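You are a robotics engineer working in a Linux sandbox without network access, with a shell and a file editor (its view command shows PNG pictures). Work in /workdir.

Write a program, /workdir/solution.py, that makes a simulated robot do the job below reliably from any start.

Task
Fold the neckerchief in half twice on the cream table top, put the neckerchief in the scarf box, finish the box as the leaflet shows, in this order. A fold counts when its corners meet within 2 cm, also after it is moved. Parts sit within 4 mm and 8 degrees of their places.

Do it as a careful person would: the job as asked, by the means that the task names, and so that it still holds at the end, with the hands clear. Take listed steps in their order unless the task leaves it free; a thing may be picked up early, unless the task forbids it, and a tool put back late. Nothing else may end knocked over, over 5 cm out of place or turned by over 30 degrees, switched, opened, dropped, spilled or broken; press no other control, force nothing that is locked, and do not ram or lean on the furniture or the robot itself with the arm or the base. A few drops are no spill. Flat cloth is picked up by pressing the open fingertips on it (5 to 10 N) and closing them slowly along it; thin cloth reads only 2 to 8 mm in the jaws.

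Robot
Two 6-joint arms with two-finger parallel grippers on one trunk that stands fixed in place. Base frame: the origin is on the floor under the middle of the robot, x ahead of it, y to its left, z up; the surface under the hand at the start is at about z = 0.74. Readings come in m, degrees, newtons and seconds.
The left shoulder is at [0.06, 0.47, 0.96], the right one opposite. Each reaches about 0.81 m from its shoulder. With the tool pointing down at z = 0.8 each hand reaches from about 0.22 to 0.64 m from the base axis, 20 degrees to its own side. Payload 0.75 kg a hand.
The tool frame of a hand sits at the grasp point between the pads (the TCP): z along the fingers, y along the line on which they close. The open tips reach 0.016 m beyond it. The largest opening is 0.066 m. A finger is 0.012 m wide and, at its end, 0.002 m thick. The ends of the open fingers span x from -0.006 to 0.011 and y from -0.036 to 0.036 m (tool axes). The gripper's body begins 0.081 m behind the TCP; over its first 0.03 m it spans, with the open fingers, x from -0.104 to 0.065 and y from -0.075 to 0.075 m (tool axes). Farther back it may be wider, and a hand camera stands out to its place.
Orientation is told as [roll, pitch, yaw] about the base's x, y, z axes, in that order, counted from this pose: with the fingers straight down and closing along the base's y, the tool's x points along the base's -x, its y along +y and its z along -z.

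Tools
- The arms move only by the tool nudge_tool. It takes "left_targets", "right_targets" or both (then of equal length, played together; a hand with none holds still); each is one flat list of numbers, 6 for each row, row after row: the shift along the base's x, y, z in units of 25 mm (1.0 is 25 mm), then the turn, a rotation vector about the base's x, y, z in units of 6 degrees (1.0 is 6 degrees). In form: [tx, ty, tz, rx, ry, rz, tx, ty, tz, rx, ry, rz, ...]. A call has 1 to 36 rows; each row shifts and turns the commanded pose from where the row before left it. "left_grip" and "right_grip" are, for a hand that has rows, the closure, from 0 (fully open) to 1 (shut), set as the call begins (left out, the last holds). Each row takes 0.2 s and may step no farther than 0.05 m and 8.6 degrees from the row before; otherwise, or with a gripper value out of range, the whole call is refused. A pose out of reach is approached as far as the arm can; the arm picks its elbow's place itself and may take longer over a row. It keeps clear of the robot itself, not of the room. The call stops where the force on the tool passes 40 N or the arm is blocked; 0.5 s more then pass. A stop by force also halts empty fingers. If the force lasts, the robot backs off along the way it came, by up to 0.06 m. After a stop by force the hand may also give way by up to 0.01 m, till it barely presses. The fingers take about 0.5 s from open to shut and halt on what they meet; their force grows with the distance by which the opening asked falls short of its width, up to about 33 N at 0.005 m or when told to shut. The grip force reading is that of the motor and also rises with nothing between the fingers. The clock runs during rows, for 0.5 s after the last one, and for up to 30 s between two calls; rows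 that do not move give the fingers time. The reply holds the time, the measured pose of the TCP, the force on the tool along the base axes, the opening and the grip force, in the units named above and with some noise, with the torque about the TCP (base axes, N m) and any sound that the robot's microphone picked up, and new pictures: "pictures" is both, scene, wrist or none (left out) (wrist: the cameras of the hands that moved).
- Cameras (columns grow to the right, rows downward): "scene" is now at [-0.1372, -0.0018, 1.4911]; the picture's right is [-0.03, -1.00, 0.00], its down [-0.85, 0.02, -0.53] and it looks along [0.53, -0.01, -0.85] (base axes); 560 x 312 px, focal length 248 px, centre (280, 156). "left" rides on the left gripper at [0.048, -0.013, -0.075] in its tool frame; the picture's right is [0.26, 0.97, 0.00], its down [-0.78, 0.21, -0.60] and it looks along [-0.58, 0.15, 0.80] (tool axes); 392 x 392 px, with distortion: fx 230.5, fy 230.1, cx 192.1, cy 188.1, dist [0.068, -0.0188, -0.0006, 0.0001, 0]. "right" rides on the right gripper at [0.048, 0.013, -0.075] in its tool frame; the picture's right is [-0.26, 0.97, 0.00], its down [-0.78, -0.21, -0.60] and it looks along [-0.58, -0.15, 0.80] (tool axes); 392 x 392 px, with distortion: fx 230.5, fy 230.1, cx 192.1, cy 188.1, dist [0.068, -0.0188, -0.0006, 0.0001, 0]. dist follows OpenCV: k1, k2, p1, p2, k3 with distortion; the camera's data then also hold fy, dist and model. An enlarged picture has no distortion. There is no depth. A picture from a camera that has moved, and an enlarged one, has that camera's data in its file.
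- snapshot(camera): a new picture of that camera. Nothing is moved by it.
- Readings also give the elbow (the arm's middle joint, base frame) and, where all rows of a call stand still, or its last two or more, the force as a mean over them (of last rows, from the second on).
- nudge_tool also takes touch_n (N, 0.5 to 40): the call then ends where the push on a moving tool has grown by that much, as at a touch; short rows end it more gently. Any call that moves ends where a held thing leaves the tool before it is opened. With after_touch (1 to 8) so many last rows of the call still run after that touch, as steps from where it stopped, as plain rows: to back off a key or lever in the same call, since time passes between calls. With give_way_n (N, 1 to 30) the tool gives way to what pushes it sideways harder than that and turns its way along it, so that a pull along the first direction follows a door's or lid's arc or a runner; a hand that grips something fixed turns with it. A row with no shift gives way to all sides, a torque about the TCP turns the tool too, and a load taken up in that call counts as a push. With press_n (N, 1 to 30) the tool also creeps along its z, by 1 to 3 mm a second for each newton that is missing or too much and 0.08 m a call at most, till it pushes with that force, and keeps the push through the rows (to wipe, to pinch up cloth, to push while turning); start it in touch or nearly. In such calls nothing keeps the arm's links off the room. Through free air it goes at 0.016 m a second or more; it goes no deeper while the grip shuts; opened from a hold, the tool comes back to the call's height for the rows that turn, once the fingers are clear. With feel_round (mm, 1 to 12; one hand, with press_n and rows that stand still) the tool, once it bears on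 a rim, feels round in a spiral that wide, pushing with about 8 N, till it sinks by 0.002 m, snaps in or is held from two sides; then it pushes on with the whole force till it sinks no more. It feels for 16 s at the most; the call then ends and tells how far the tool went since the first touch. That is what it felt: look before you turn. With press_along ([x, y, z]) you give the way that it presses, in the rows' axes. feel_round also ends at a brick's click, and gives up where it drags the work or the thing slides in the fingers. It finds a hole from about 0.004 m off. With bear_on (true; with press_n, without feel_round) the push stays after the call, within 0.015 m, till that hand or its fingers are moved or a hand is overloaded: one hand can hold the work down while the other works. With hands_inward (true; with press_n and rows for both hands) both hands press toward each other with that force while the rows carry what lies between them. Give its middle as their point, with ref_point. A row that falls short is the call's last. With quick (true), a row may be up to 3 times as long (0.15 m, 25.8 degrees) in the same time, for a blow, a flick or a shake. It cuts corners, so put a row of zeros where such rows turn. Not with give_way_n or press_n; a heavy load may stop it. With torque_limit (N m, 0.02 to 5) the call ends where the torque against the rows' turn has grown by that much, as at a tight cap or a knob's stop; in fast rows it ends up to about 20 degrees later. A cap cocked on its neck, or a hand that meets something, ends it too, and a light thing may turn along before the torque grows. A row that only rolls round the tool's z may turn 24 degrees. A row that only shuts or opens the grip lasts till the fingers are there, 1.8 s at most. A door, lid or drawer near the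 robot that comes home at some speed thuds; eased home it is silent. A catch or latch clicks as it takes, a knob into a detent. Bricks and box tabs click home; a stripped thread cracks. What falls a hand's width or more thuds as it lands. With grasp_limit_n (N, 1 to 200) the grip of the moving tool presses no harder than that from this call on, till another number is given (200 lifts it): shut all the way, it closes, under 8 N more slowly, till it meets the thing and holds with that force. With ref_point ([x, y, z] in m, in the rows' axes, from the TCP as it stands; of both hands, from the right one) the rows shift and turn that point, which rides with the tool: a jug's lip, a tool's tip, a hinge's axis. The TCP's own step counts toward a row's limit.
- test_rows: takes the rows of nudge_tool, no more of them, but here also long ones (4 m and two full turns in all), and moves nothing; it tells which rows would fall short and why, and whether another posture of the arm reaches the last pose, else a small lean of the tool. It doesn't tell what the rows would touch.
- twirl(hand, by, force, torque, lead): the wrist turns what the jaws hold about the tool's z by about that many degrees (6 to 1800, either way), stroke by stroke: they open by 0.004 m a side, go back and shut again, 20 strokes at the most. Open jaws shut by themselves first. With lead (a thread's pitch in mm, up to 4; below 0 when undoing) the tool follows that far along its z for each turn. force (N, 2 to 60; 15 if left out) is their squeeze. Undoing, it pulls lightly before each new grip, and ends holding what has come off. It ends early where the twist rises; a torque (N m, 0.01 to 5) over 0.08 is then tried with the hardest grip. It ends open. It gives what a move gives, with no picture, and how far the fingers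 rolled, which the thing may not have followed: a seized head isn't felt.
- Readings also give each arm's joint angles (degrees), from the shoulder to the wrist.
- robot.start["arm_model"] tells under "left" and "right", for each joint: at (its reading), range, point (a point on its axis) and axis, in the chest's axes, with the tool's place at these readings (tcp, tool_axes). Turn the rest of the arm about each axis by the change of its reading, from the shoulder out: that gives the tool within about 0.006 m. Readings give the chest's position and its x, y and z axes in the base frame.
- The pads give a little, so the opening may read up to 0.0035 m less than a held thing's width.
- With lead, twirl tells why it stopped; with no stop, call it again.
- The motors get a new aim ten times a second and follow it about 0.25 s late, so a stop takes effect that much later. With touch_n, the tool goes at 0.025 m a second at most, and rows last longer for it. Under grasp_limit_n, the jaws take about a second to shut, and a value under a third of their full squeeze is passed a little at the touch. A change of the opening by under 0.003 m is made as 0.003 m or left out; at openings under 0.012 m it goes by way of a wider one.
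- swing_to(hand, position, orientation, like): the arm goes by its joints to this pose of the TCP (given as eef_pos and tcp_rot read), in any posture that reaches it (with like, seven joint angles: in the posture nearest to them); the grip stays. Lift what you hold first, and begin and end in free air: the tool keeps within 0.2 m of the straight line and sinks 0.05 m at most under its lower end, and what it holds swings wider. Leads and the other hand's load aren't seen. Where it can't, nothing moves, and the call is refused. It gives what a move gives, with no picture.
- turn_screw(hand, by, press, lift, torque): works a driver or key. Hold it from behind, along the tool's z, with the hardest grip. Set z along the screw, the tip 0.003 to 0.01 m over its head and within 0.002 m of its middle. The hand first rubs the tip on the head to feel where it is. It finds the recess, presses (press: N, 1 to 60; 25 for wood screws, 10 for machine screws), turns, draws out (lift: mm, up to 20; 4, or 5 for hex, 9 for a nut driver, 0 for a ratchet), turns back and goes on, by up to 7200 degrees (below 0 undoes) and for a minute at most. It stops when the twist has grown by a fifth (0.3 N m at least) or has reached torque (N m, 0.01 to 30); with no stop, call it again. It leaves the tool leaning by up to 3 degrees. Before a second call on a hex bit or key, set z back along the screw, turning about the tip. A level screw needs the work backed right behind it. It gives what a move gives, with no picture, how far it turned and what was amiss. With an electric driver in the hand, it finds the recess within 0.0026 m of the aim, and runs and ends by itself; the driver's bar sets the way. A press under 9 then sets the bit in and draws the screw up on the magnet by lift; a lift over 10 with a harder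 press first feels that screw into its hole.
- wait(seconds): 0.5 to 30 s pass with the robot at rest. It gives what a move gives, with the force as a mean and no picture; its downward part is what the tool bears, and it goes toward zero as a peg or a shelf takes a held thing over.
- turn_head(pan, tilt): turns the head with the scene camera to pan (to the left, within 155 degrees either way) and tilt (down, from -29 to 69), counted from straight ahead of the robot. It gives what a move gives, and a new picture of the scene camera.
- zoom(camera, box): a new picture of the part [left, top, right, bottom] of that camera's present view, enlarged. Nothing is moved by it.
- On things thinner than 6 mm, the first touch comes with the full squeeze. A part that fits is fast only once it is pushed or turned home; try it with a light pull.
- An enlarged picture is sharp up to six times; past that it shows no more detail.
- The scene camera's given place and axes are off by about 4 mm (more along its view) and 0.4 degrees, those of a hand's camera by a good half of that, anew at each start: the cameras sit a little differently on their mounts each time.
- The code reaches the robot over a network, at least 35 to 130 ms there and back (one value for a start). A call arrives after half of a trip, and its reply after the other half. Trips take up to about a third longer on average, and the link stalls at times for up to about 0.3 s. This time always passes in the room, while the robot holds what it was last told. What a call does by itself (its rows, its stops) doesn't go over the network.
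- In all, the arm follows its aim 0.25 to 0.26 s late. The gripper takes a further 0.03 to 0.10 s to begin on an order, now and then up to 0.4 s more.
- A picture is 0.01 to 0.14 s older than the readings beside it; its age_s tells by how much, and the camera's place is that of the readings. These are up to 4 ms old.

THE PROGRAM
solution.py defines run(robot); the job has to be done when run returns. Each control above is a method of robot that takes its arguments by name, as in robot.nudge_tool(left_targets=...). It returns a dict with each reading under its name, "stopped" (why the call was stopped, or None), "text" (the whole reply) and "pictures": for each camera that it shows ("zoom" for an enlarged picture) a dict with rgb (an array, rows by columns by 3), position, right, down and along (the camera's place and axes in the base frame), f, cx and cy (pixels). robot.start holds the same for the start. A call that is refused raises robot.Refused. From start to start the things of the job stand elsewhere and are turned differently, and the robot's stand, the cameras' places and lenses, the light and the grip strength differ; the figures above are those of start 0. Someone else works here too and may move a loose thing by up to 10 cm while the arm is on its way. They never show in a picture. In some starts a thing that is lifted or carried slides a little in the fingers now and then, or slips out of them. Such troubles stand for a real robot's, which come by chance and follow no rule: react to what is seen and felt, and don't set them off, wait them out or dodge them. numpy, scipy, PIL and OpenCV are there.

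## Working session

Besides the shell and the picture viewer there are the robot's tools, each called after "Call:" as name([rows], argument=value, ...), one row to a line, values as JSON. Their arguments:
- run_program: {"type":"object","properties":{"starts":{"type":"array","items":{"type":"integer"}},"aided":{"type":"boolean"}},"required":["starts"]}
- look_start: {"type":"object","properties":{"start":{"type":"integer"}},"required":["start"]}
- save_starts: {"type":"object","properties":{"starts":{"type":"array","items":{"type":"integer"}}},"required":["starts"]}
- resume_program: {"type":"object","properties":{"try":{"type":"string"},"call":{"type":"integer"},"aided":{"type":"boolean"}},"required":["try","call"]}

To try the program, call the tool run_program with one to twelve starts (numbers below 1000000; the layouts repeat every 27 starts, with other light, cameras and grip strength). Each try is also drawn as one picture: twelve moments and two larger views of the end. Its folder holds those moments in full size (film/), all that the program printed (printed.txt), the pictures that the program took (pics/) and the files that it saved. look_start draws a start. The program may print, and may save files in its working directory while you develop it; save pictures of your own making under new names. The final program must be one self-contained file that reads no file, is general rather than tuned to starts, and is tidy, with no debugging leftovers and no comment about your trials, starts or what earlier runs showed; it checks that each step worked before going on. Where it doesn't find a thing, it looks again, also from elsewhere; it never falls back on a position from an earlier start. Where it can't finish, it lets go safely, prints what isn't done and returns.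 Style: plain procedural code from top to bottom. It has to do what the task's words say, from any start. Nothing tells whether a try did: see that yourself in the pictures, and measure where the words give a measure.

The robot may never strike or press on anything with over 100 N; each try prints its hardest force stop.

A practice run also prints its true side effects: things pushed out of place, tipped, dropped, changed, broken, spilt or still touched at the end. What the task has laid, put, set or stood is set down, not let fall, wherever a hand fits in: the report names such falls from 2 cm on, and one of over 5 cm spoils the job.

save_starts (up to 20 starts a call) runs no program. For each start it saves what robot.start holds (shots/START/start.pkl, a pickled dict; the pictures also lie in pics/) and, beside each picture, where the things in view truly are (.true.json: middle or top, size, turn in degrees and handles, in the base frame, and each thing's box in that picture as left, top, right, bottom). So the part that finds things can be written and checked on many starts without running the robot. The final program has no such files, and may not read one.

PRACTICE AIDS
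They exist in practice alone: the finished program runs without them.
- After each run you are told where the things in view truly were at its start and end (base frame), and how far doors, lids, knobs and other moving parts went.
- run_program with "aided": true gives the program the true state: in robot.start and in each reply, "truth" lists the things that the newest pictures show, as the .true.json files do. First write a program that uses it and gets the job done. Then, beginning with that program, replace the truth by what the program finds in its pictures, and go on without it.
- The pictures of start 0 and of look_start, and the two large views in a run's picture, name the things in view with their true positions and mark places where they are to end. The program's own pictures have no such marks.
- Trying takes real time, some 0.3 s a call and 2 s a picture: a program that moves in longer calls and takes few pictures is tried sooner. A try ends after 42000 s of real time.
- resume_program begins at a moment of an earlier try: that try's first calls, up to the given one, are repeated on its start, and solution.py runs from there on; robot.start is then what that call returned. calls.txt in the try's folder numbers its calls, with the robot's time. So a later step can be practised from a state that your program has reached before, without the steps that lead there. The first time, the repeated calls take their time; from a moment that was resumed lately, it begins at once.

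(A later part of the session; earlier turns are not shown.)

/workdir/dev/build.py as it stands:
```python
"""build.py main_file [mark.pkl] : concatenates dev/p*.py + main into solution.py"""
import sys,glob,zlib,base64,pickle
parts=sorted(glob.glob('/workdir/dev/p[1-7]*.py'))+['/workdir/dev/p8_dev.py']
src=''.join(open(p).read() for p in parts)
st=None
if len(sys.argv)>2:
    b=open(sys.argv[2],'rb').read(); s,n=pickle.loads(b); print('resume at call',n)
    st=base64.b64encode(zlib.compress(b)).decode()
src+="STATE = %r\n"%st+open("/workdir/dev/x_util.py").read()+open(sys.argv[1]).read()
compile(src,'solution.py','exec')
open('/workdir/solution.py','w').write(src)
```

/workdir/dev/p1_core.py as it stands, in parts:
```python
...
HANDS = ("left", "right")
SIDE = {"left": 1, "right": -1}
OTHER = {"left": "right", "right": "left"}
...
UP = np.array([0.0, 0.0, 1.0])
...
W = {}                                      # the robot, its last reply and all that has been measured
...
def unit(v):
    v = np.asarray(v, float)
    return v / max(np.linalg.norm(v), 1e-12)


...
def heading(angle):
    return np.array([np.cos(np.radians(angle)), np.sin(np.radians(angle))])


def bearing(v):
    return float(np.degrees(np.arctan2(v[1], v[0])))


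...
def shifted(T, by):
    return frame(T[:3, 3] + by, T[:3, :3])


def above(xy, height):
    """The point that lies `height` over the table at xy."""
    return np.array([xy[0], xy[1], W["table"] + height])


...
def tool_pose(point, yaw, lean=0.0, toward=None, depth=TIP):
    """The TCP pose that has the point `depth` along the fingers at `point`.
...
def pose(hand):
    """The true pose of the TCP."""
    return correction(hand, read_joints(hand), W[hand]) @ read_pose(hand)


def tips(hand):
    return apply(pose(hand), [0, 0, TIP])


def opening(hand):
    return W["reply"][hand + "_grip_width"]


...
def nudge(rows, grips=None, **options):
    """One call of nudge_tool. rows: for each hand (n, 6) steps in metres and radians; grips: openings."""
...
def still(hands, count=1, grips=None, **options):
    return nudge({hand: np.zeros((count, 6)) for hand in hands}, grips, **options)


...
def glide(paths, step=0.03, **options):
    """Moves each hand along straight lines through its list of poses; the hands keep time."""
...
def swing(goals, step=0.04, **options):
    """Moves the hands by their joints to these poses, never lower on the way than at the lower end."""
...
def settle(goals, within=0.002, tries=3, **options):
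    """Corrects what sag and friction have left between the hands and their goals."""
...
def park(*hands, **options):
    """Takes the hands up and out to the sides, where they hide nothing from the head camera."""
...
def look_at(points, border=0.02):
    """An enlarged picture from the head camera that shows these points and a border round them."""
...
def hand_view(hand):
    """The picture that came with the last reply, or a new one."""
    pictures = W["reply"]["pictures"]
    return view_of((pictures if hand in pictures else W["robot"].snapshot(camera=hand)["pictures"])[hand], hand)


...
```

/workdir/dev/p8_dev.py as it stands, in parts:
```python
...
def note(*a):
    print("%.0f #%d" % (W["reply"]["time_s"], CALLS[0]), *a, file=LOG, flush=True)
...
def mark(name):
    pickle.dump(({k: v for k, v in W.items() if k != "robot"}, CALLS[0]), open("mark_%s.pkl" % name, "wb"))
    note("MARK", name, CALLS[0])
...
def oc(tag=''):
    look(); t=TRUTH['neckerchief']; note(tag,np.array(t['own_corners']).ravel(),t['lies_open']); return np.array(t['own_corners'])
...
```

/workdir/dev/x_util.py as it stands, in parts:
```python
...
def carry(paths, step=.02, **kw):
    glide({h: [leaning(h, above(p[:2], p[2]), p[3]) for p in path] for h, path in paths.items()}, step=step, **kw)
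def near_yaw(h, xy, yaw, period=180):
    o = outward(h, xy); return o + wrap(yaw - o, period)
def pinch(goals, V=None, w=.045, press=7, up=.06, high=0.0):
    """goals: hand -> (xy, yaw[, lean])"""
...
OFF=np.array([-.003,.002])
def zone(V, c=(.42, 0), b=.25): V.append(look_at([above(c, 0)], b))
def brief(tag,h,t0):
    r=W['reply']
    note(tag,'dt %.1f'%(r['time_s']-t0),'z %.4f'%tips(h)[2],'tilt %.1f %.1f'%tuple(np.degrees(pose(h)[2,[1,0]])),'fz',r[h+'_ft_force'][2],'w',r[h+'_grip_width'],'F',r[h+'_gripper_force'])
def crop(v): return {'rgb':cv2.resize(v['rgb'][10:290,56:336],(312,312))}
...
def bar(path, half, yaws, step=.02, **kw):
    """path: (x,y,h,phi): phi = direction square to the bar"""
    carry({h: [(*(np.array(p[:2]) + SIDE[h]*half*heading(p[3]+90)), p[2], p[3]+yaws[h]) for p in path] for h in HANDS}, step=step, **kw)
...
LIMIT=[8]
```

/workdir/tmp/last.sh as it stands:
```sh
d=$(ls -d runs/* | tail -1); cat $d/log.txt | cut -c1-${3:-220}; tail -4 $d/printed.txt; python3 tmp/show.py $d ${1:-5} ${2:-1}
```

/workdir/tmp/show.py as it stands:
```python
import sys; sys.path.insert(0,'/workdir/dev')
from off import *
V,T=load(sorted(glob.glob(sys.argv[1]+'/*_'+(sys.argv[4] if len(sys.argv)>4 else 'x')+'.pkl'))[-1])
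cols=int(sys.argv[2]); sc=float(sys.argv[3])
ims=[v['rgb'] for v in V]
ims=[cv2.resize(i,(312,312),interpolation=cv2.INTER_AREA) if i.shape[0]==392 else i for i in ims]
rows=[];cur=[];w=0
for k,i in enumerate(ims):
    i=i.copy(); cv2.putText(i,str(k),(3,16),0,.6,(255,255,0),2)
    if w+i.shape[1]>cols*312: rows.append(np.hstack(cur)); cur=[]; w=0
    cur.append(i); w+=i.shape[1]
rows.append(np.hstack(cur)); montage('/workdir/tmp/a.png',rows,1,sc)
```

View /workdir/tmp/a.png

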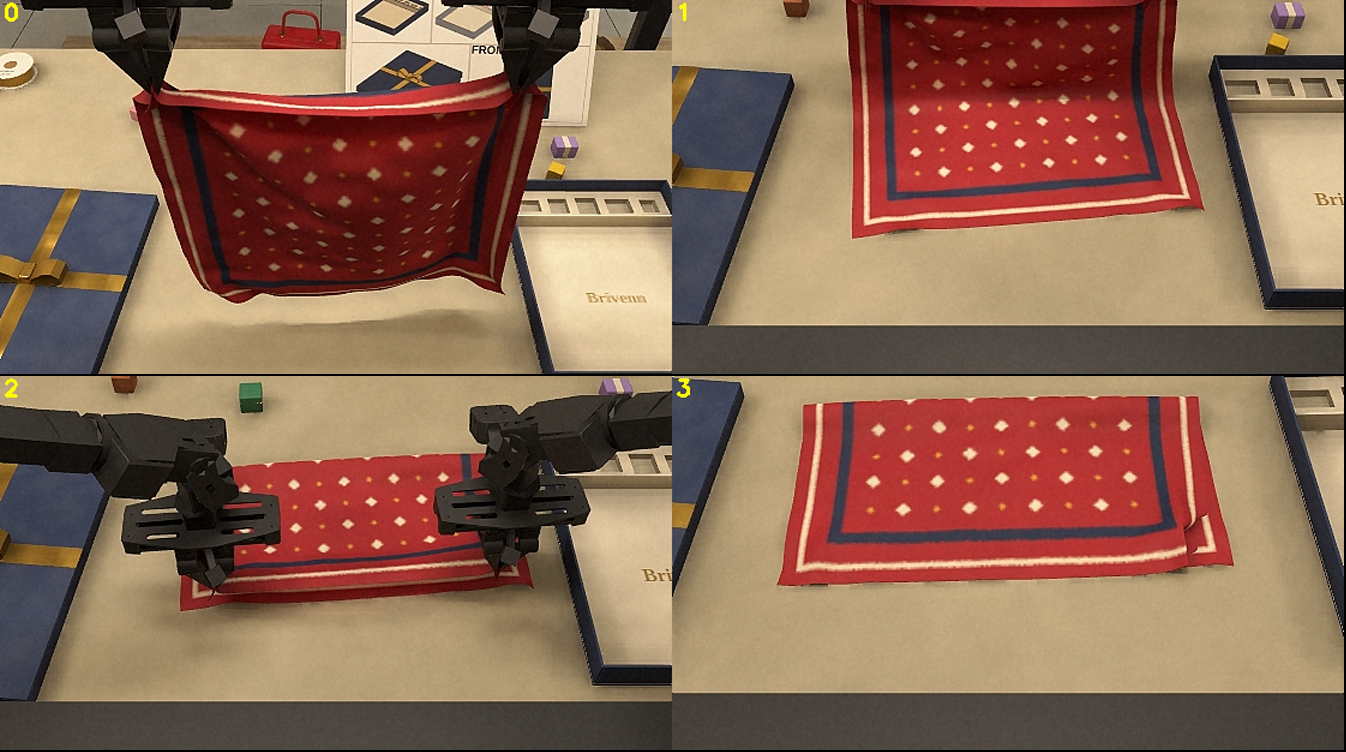

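```bash
cd /workdir
cat > dev/m_x.py <<'E'
@guarded
def run(V):
    for h,i,j in (('left',0,1),('right',3,2)):
        c=oc(); u=unit(c[j,:2]-c[i,:2]); n=-SIDE[h]*np.array([-u[1],u[0]])
        if h=='left':
            mids={'left':c[0,:2]+u*.195,'right':(c[3,:2]+c[2,:2])/2}
        else: mids[h]=(c[3,:2]+c[2,:2])/2
        if not pinch({h:(mids[h]+OFF+n*.014,near_yaw(h,mids[h],bearing(n),360))},V,up=.015): return
    Y={'left':-90,'right':90}; H=.182
    oc('pinched'); mark('pinched')
    bar([(.42,0,.1,0),(.36,0,.25,0)],H,Y,rest=8); oc('hang'); V.append(look_at([[.36,-.25,1.0],[.36,.25,1.0],[.36,0,.75]]))
    st('l','left'); st('r','right'); mark('hang')
    bar([(.26,0,.23,0),(.26,0,.2,0),(.45,0,.03,0),(.47,0,.012,0)],H,Y,rest=3); c=oc('laid'); zone(V,(.36,0),b=.19); mark('laid')
    still(HANDS,3,{h:.03 for h in HANDS})
    glide({h:[shifted(pose(h),[.04,0,.008+.74-tips(h)[2]]),shifted(pose(h),[.045,0,.06])] for h in HANDS},step=.01)
    park(*HANDS); c=oc('fold'); zone(V,(.36,0),b=.19); note(c[0]-c[1],c[3]-c[2]); mark('fold')
E
python3 dev/build.py dev/m_x.py runs/022_start1/mark_flat.pkl
```

```text
resume at call 133
```

Call:
resume_program(try="runs/022_start1", call=133, aided=true)

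```text
start 1: the program ran to its end; ended at 311 s after 30 calls; force stops 0; side effects: none; picture: runs/027_start1/film.png
truly, at the start (base frame, m): neckerchief middle [0.411, -0.02, 0.761], its own corners [[0.378, 0.086, 0.741], [0.364, -0.036, 0.741], [0.48, -0.151, 0.741], [0.441, 0.03, 0.741]], 25% lying open; cream table top top [0.56, 0.0, 0.74], turned -90.0 degrees; scarf box top [0.359, -0.385, 0.744], turned -90.0 degrees; scarf box lid middle [0.38, 0.41, 0.766], turned -95.0 degrees; scent bottle middle [0.721, 0.333, 0.756], turned -116.0 degrees; cedar block middle [0.661, 0.289, 0.755], turned 177.0 degrees; ring case middle [0.594, 0.123, 0.755], turned 52.0 degrees; guest soap middle [0.64, -0.383, 0.754], turned 91.0 degrees; lip balm middle [0.58, -0.354, 0.754], turned -31.0 degrees
truly, at the end (base frame, m): neckerchief middle [0.39, -0.002, 0.743], its own corners [[0.292, 0.189, 0.741], [0.337, 0.154, 0.741], [0.362, -0.195, 0.741], [0.298, -0.195, 0.741]], 51% lying open; cream table top top [0.56, 0.0, 0.74], turned -90.0 degrees; scarf box top [0.359, -0.385, 0.744], turned -90.0 degrees; scarf box lid middle [0.38, 0.41, 0.766], turned -95.0 degrees; scent bottle middle [0.721, 0.333, 0.756], turned -116.0 degrees; cedar block middle [0.661, 0.289, 0.755], turned 177.0 degrees; ring case middle [0.627, 0.112, 0.755], turned 94.0 degrees; guest soap middle [0.64, -0.383, 0.754], turned 91.0 degrees; lip balm middle [0.58, -0.354, 0.754], turned -31.0 degrees; scarf box middle [0.39, -0.385, 0.76], turned -90.0 degrees
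```

```bash
cd /workdir && sh tmp/last.sh 4 1.1 150
```

```text
252 #134  [ 0.247  0.195  0.741  0.621  0.156  0.762  0.622 -0.217  0.745  0.232 -0.192  0.741] 0.96
263 #139 press dt 2.4 z 0.7408 tilt 0.5 -0.5 fz 8.6 w 0.0449 F 0.6
264 #140 level dt 3.8 z 0.7407 tilt 0.0 -0.4 fz 9.7 w 0.0445 F 0.0
270 #141 shut dt 5.6 z 0.7406 tilt 0.2 -0.8 fz 9.3 w 0.0022 F 7.2
271 #142 up [0.436 0.16  0.741] [6.8, -5.5, -2.6] 0.0022 8.2
271 #143  [ 0.265  0.201  0.741  0.618  0.172  0.741  0.623 -0.214  0.745  0.23  -0.189  0.741] 0.94
280 #147 press dt 2.2 z 0.7413 tilt -0.6 -0.4 fz 8.3 w 0.0445 F 0.1
281 #148 level dt 3.6 z 0.7412 tilt -0.1 -0.4 fz 10.2 w 0.0445 F 0.1
287 #149 shut dt 5.5 z 0.7411 tilt -0.3 -0.9 fz 10.3 w 0.0022 F 9.7
288 #150 up [ 0.425 -0.182  0.741] [3.5, 2.5, -1.6] 0.0022 10.0
288 #151 pinched [ 0.26   0.197  0.741  0.617  0.172  0.741  0.606 -0.218  0.744  0.255 -0.198  0.741] 0.9
288 #151 MARK pinched 151
293 #153 hang [ 0.36   0.198  0.805  0.382  0.187  0.806  0.38  -0.199  0.804  0.364 -0.193  0.806] 0.06
293 #154 l [0.364 0.179 0.987] [2.9, -3.0, -2.2] 0.0022 7.5
293 #154 r [ 0.364 -0.18   0.986] [0.4, 0.4, -4.6] 0.0022 10.2
293 #154 MARK hang 154
300 #156 laid [ 0.291  0.189  0.741  0.337  0.154  0.741  0.362 -0.195  0.741  0.298 -0.195  0.741] 0.45
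300 #157 MARK laid 157
311 #162 fold [ 0.292  0.189  0.741  0.337  0.154  0.741  0.362 -0.195  0.741  0.298 -0.195  0.741] 0.51
311 #163 [-0.045  0.035  0.   ] [-0.064  0.     0.   ]
311 #163 MARK fold 163
```

View /workdir/tmp/a.png

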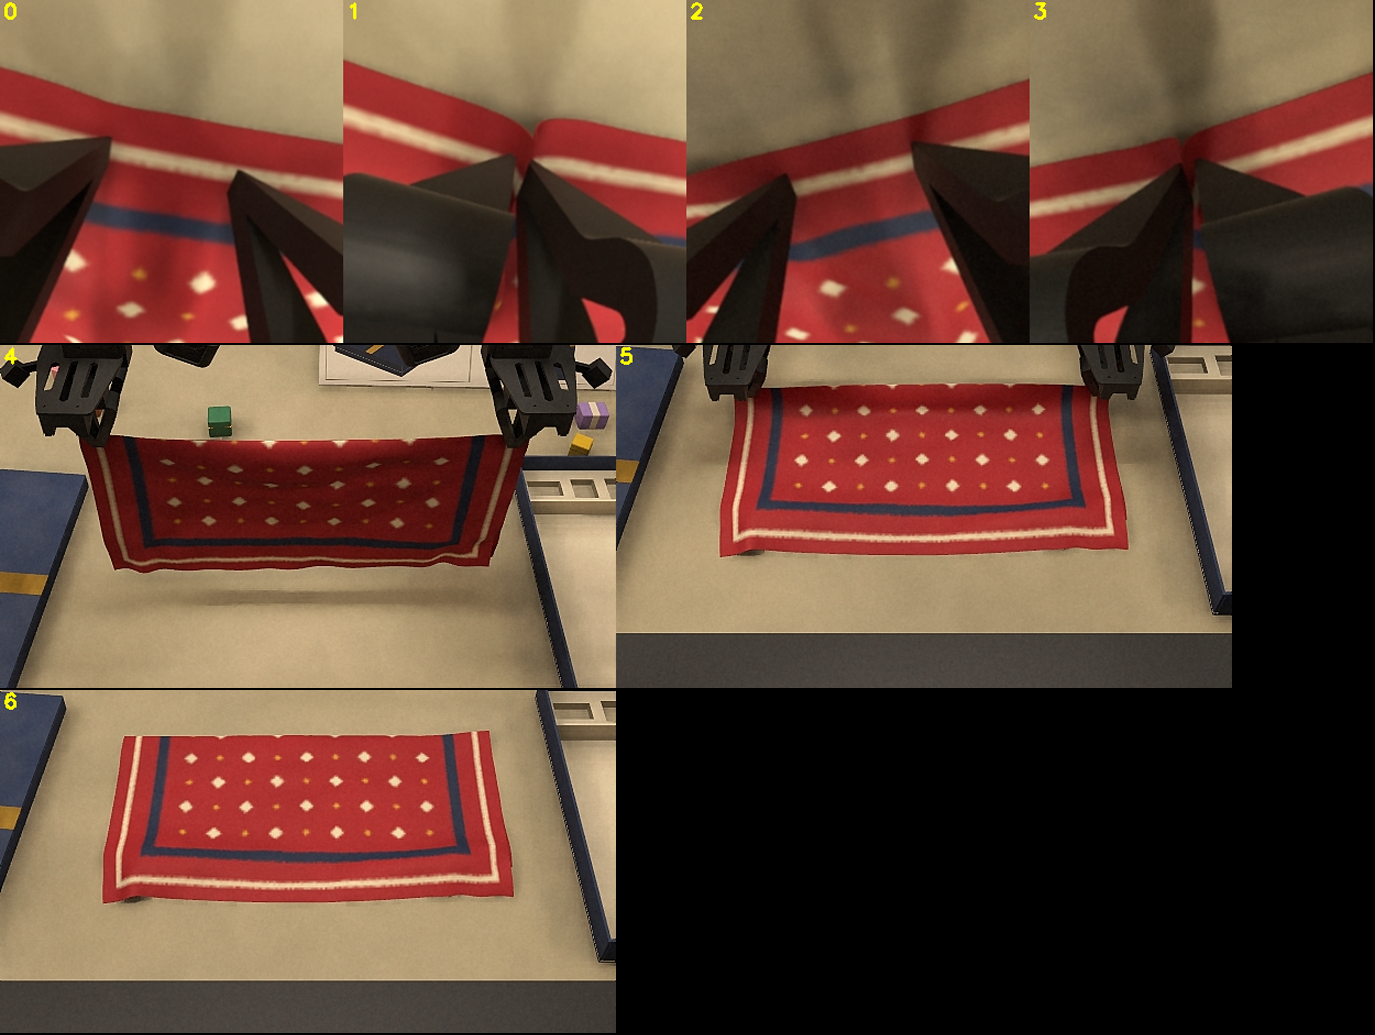

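```bash
cd /workdir && cat > dev/m_x.py <<'E'
@guarded
def run(V):
    Y={'left':-90,'right':90}; H=.182
    for k,(path,step) in enumerate((([(.30,0,.185,0),(.45,0,.05,0),(.50,0,.015,0)],.02),([(.30,0,.185,0),(.45,0,.05,0),(.50,0,.015,0)],.04),([(.27,0,.185,0),(.45,0,.015,0)],.012))):
        bar([(.36,0,.24,0),(.19,0,.24,0)],H,Y,rest=10); oc('hang')
        bar([(.21,0,.225,0)]+path,H,Y,rest=3,step=step); c=oc('laid'); note(c[0]-c[1],c[3]-c[2]); zone(V,(.38,0),b=.19); mark('laid%d'%k)
        bar([(.40,0,.2,0)],H,Y)
E
python3 dev/build.py dev/m_x.py runs/027_start1/mark_hang.pkl
```

```text
resume at call 154
```

Call:
resume_program(try="runs/027_start1", call=154, aided=true)

```text
start 1: the program ran to its end; ended at 335 s after 18 calls; force stops 0; side effects: neckerchief is still touched; picture: runs/028_start1/film.png
truly, at the start (base frame, m): neckerchief middle [0.411, -0.02, 0.761], its own corners [[0.378, 0.086, 0.741], [0.364, -0.036, 0.741], [0.48, -0.151, 0.741], [0.441, 0.03, 0.741]], 25% lying open; cream table top top [0.56, 0.0, 0.74], turned -90.0 degrees; scarf box top [0.359, -0.385, 0.744], turned -90.0 degrees; scarf box lid middle [0.38, 0.41, 0.766], turned -95.0 degrees; scent bottle middle [0.721, 0.333, 0.756], turned -116.0 degrees; cedar block middle [0.661, 0.289, 0.755], turned 177.0 degrees; ring case middle [0.594, 0.123, 0.755], turned 52.0 degrees; guest soap middle [0.64, -0.383, 0.754], turned 91.0 degrees; lip balm middle [0.58, -0.354, 0.754], turned -31.0 degrees
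truly, at the end (base frame, m): neckerchief middle [0.414, 0.001, 0.841], its own corners [[0.425, 0.198, 0.75], [0.448, 0.171, 0.77], [0.432, -0.198, 0.749], [0.427, -0.193, 0.75]], 7% lying open; cream table top top [0.56, 0.0, 0.74], turned -90.0 degrees; scarf box top [0.359, -0.385, 0.744], turned -90.0 degrees; scarf box lid middle [0.38, 0.41, 0.766], turned -95.0 degrees; ring case middle [0.627, 0.112, 0.755], turned 94.0 degrees; guest soap middle [0.64, -0.383, 0.754], turned 91.0 degrees; lip balm middle [0.58, -0.354, 0.754], turned -31.0 degrees; scarf box middle [0.39, -0.385, 0.76], turned -90.0 degrees; leaflet middle [0.802, -0.232, 0.873], turned -91.0 degrees
```

```bash
cd /workdir && sh tmp/last.sh 6 .9 150
```

```text
298 #156 hang [ 0.193  0.197  0.806  0.213  0.188  0.807  0.209 -0.199  0.808  0.193 -0.192  0.81 ] 0.07
304 #158 laid [ 0.317  0.194  0.749  0.36   0.152  0.741  0.325 -0.203  0.741  0.317 -0.195  0.741] 0.47
304 #158 [-0.043  0.042  0.008] [-0.008  0.008  0.   ]
304 #159 MARK laid0 159
312 #162 hang [ 0.197  0.2    0.811  0.226  0.172  0.827  0.203 -0.198  0.808  0.2   -0.192  0.809] 0.06
316 #164 laid [ 0.314  0.197  0.741  0.356  0.157  0.741  0.323 -0.201  0.741  0.317 -0.196  0.741] 0.48
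316 #164 [-0.042  0.04   0.   ] [-0.006  0.005  0.   ]
316 #165 MARK laid1 165
325 #168 hang [ 0.197  0.198  0.811  0.225  0.169  0.831  0.204 -0.199  0.808  0.201 -0.193  0.809] 0.06
332 #170 laid [ 0.268  0.194  0.752  0.314  0.155  0.741  0.276 -0.199  0.741  0.269 -0.195  0.741] 0.46
332 #170 [-0.046  0.039  0.011] [-0.007  0.004  0.   ]
332 #171 MARK laid2 171
```

View /workdir/tmp/a.png

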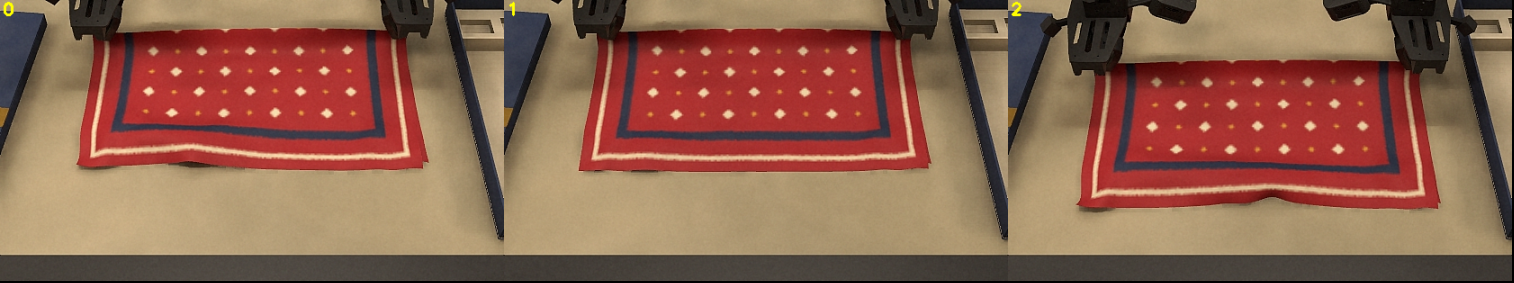

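```bash
cd /workdir
cat > dev/m_x.py <<'E'
@guarded
def run(V):
    Y={'left':-90,'right':90}; H=.182; y=-.03
    bar([(.36,y,.24,0),(.19,y,.24,0)],H,Y,rest=10)
    bar([(.21,y,.225,0),(.27,y,.185,0),(.445,y,.015,0)],H,Y,rest=3,step=.025)
    still(HANDS,3,{h:.03 for h in HANDS})
    glide({h:[shifted(pose(h),[.03,0,.008+.74-tips(h)[2]]),shifted(pose(h),[.035,0,.06])] for h in HANDS},step=.01)
    park(*HANDS); c=oc('fold'); zone(V,(.36,0),b=.19); mark('fold1')
    m=(c[0,:2]+c[3,:2])/2+OFF; n=heading(bearing(c[0,:2]-c[3,:2])-90); phi=bearing(n)
    if not pinch({'right':(m+n*.178,phi)},V,up=.012): return
    oc()
    if not pinch({'left':(m+n*.016,phi-180)},V,up=.012): return
    oc('pinched'); mark('pinched')
    def two(path,**kw): carry({'left':[(.275,p[0],p[1],-180) for p in path],'right':[(.275+.165,p[0],p[1],0) for p in path]},**kw)
    two([(y,.1),(.02,.24),(.1,.24)],rest=8); oc('hang'); V.append(look_at([[.36,-.1,1.0],[.36,.25,1.0],[.36,0,.75]])); st('l','left'); st('r','right'); mark('hang')
    two([(.08,.225),(.02,.185),(-.16,.015)],rest=3,step=.025); oc('laid'); zone(V,(.36,0),b=.15)
    still(HANDS,3,{h:.03 for h in HANDS})
    glide({h:[shifted(pose(h),[0,-.03,.01+.74-tips(h)[2]]),shifted(pose(h),[0,-.035,.06])] for h in HANDS},step=.01)
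    park(*HANDS); c=oc('fold2'); zone(V,(.36,-.05),b=.12); mark('fold2')
E
python3 dev/build.py dev/m_x.py runs/027_start1/mark_hang.pkl
```

```text
resume at call 154
```

Call:
resume_program(try="runs/027_start1", call=154, aided=true)

```text
start 1: the program ran to its end; ended at 351 s after 29 calls; force stops 0; side effects: neckerchief is still touched; picture: runs/029_start1/film.png
truly, at the start (base frame, m): neckerchief middle [0.411, -0.02, 0.761], its own corners [[0.378, 0.086, 0.741], [0.364, -0.036, 0.741], [0.48, -0.151, 0.741], [0.441, 0.03, 0.741]], 25% lying open; cream table top top [0.56, 0.0, 0.74], turned -90.0 degrees; scarf box top [0.359, -0.385, 0.744], turned -90.0 degrees; scarf box lid middle [0.38, 0.41, 0.766], turned -95.0 degrees; scent bottle middle [0.721, 0.333, 0.756], turned -116.0 degrees; cedar block middle [0.661, 0.289, 0.755], turned 177.0 degrees; ring case middle [0.594, 0.123, 0.755], turned 52.0 degrees; guest soap middle [0.64, -0.383, 0.754], turned 91.0 degrees; lip balm middle [0.58, -0.354, 0.754], turned -31.0 degrees
truly, at the end (base frame, m): neckerchief middle [0.375, -0.033, 0.744], its own corners [[0.3, 0.162, 0.741], [0.335, 0.114, 0.741], [0.294, -0.226, 0.741], [0.287, -0.219, 0.742]], 45% lying open; scarf box top [0.359, -0.385, 0.744], turned -90.0 degrees; scarf box lid middle [0.38, 0.41, 0.766], turned -95.0 degrees; guest soap middle [0.64, -0.383, 0.754], turned 91.0 degrees; lip balm middle [0.58, -0.354, 0.754], turned -31.0 degrees; scarf box middle [0.39, -0.385, 0.76], turned -90.0 degrees; leaflet middle [0.802, -0.232, 0.873], turned -91.0 degrees
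```

```bash
cd /workdir && sh tmp/last.sh 5 1 200
```

```text
313 #161 fold [ 0.263  0.163  0.741  0.314  0.124  0.741  0.269 -0.229  0.741  0.262 -0.222  0.741] 0.49
313 #162 MARK fold1 162
327 #169 press dt 2.2 z 0.7415 tilt 0.9 -0.8 fz 9.2 w 0.0455 F 1.0
328 #170 level dt 3.6 z 0.7412 tilt 0.1 -0.8 fz 9.5 w 0.0453 F 0.1
334 #171 shut dt 5.9 z 0.7413 tilt 0.1 -1.1 fz 9.7 w 0.0032 F 7.1
335 #172 up [ 0.442 -0.027  0.741] [3.1, 2.8, 2.5] 0.0032 7.4
335 #173  [ 0.3    0.162  0.741  0.335  0.114  0.741  0.294 -0.226  0.741  0.287 -0.218  0.742] 0.45
335 #174 !! nudge_tool None ['left hand out of reach, approached as far as the arm can: row 23 (row 23: the arm would meet the other arm; short by 0.017 m and 3.0 degrees)']
340 #175 !! nudge_tool None ['left hand out of reach, approached as far as the arm can: row 1 (row 1: the arm would meet the other arm; short by 0.023 m and 4.0 degrees)']
341 #176 !! nudge_tool None ['left hand out of reach, approached as far as the arm can: row 1 (row 1: the arm would meet the other arm; short by 0.01 m and 2.0 degrees)']
342 #177 !! nudge_tool None ['left hand out of reach, approached as far as the arm can: row 1 (row 1: the arm would meet the other arm; short by 0.01 m and 2.0 degrees)']
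343 #178 !! nudge_tool None ['left hand out of reach, approached as far as the arm can: row 1 (row 1: the arm would meet the other arm; short by 0.01 m and 2.0 degrees)']
344 #179 !! nudge_tool None ['left hand out of reach, approached as far as the arm can: row 1 (row 1: the arm would meet the other arm; short by 0.008 m and 1.0 degrees)']
344 #180 !! nudge_tool None ["left hand out of reach, approached as far as the arm can: row 1 (row 1: the arm would meet the robot's body; short by 0.0 m and 0.0 degrees)"]
345 #180 press dt 0.8 z 0.8527 tilt -0.0 -1.1 fz 2.2 w 0.0452 F 0.0
345 #181 !! nudge_tool None ["left hand out of reach, approached as far as the arm can: row 1 (row 1: the arm would meet the robot's body; short by 0.0 m and 0.0 degrees)"]
346 #181 level dt 1.7 z 0.8527 tilt -0.0 -1.1 fz 1.3 w 0.0452 F 0.0
346 #182 !! nudge_tool None ["left hand out of reach, approached as far as the arm can: row 4 (row 4: the arm would meet the robot's body; short by 0.0 m and 0.0 degrees)"]
350 #182 shut dt 4.0 z 0.8490 tilt 0.4 -1.1 fz 2.7 w 0.0 F 18.7
351 #183 up [0.393 0.082 0.849] [-1.9, 2.0, -2.7] 0.0 19.5
```

View /workdir/tmp/a.png

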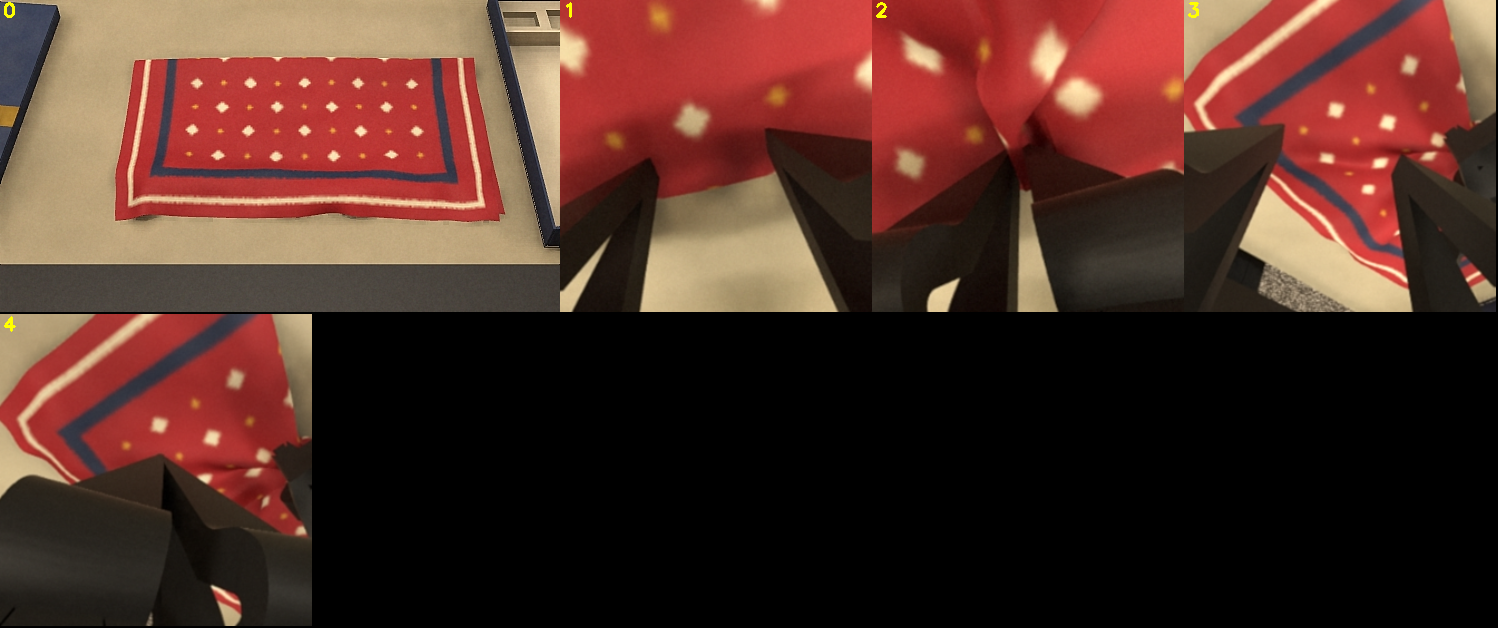

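```bash
cd /workdir && cat >> dev/x_util.py <<'E'
def pinch2(goals, V=None, w=.045, press=7, up=.03, apart=.04):
    Ts = {h: tool_pose(above(g[0], 0.003), g[1], *g[2:]) for h, g in goals.items()}
    out = {h: np.r_[unit(goals[h][0]-goals[OTHER[h]][0])*apart/2 + [0,SIDE[h]*apart*2],.08] for h in Ts}
    swing({h: shifted(T, out[h]) for h, T in Ts.items()}, grips={h: w for h in Ts})
    glide({h: [shifted(T, UP*.05),shifted(T, UP*.02)] for h, T in Ts.items()}, rest=1); settle({h: shifted(T, UP*.02) for h, T in Ts.items()})
    glide({h: [T] for h, T in Ts.items()}, step=.008); t0=W['reply']['time_s']
    still(Ts, 8, press_n=press)
    nudge({h:[np.r_[0,0,0,np.cross(pose(h)[:3,1],UP)*-pose(h)[2,1]]]+[np.zeros(6)]*3 for h in Ts}, press_n=press, pictures='wrist')
    for h in Ts: brief('level', h, t0); note(tips(h)[:2]-goals[h][0]); V.append(crop(hand_view(h)))
    t0=W['reply']['time_s']
    still(Ts, 10, {h: 0 for h in Ts}, press_n=press, grasp_limit_n=LIMIT[0])
    for h in Ts: brief('shut', h, t0)
    glide({h: [shifted(pose(h), UP*up)] for h in Ts}, step=.015, pictures='wrist')
    for h in Ts: st('up', h); V.append(crop(hand_view(h)))
    return all(opening(h) > .0012 for h in Ts)
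E
python3 - <<'E'
s=open('/workdir/dev/m_x.py').read()
a=s.index("    Y={"); b=s.index("    m=(c[0")
s=s[:a]+"    y=-.03; c=oc()\n"+s[b:]
a=s.index("    if not pinch({'right'"); b=s.index("    oc('pinched')")
s=s[:a]+"    if not pinch2({'right':(m+n*.178,phi),'left':(m+n*.016,phi-180)},V): return\n"+s[b:]
open('/workdir/dev/m_x.py','w').write(s)
E
python3 dev/build.py dev/m_x.py runs/029_start1/mark_fold1.pkl
```

```text
resume at call 162
```

Call:
resume_program(try="runs/029_start1", call=162, aided=true)

```text
start 1: the program ran to its end; ended at 349 s after 19 calls; force stops 0; side effects: neckerchief is still touched; picture: runs/030_start1/film.png
truly, at the start (base frame, m): neckerchief middle [0.411, -0.02, 0.761], its own corners [[0.378, 0.086, 0.741], [0.364, -0.036, 0.741], [0.48, -0.151, 0.741], [0.441, 0.03, 0.741]], 25% lying open; cream table top top [0.56, 0.0, 0.74], turned -90.0 degrees; scarf box top [0.359, -0.385, 0.744], turned -90.0 degrees; scarf box lid middle [0.38, 0.41, 0.766], turned -95.0 degrees; scent bottle middle [0.721, 0.333, 0.756], turned -116.0 degrees; cedar block middle [0.661, 0.289, 0.755], turned 177.0 degrees; ring case middle [0.594, 0.123, 0.755], turned 52.0 degrees; guest soap middle [0.64, -0.383, 0.754], turned 91.0 degrees; lip balm middle [0.58, -0.354, 0.754], turned -31.0 degrees
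truly, at the end (base frame, m): neckerchief middle [0.394, -0.069, 0.752], its own corners [[0.273, 0.023, 0.741], [0.436, 0.029, 0.741], [0.362, 0.002, 0.741], [0.28, -0.008, 0.742]], 30% lying open; cream table top top [0.56, 0.0, 0.74], turned -90.0 degrees; scarf box top [0.359, -0.385, 0.744], turned -90.0 degrees; scarf box lid middle [0.38, 0.41, 0.766], turned -95.0 degrees; scent bottle middle [0.721, 0.333, 0.756], turned -116.0 degrees; cedar block middle [0.661, 0.289, 0.755], turned 177.0 degrees; ring case middle [0.627, 0.112, 0.755], turned 94.0 degrees; lip balm middle [0.58, -0.354, 0.754], turned -31.0 degrees; scarf box middle [0.39, -0.385, 0.76], turned -90.0 degrees; leaflet middle [0.802, -0.232, 0.873], turned -91.0 degrees
```

```bash
cd /workdir && sh tmp/last.sh 5 1 200
```

```text
313 #163  [ 0.263  0.163  0.741  0.314  0.124  0.741  0.269 -0.229  0.741  0.262 -0.222  0.741] 0.49
329 #171 level dt 4.2 z 0.7411 tilt 0.1 -0.5 fz 10.4 w 0.0453 F 0.0
329 #171 [0.002 0.002]
329 #171 level dt 4.2 z 0.7415 tilt 0.4 0.8 fz 8.8 w 0.0445 F 0.1
329 #171 [ 0.001 -0.006]
335 #172 shut dt 5.8 z 0.7412 tilt 0.4 -0.9 fz 10.3 w 0.0029 F 7.8
335 #172 shut dt 5.8 z 0.7414 tilt 0.6 1.0 fz 9.6 w 0.0021 F 13.8
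336 #173 up [ 0.434 -0.032  0.744] [3.6, 4.3, -4.3] 0.0029 8.2
336 #173 up [ 0.274 -0.029  0.749] [4.9, -11.3, -5.3] 0.0021 14.0
336 #174 pinched [ 0.269  0.145  0.741  0.318  0.111  0.741  0.281 -0.223  0.741  0.268 -0.207  0.741] 0.45
336 #174 MARK pinched 174
342 #176 hang [0.278 0.104 0.807 0.424 0.101 0.752 0.384 0.064 0.741 0.284 0.098 0.807] 0.11
342 #177 l [0.278 0.092 0.988] [5.3, -9.7, 1.3] 0.0021 13.2
342 #177 r [0.443 0.108 0.989] [-10.1, -15.5, -3.4] 0.0029 8.0
342 #177 MARK hang 177
347 #179 laid [ 0.273  0.023  0.741  0.436  0.028  0.741  0.362  0.002  0.741  0.28  -0.008  0.742] 0.29
349 #181 EXC , in run
    glide({h:[shifted(pose(h),[0,-.03,.01+.74-tips(h)[2]]),shifted(pose(h),[0,-.035,.06])] for h in HANDS},step=.01)
    ~~~~~^^^^^^^^^^^^^^^^^^^^^^^^^^^^^^^^^^^^^^^^^^^^^^^^^^^^^^^^^^^^^^^^^^^^^^^^^^^^^^^^^^^^^^^^^^^^^^^^^^^^^^^^^^^
  File "solution.py", line 264, in glide
    raise Trouble(f"the {hand} arm cannot follow its path")
<run_path>.Trouble: the left arm cannot follow its path
```

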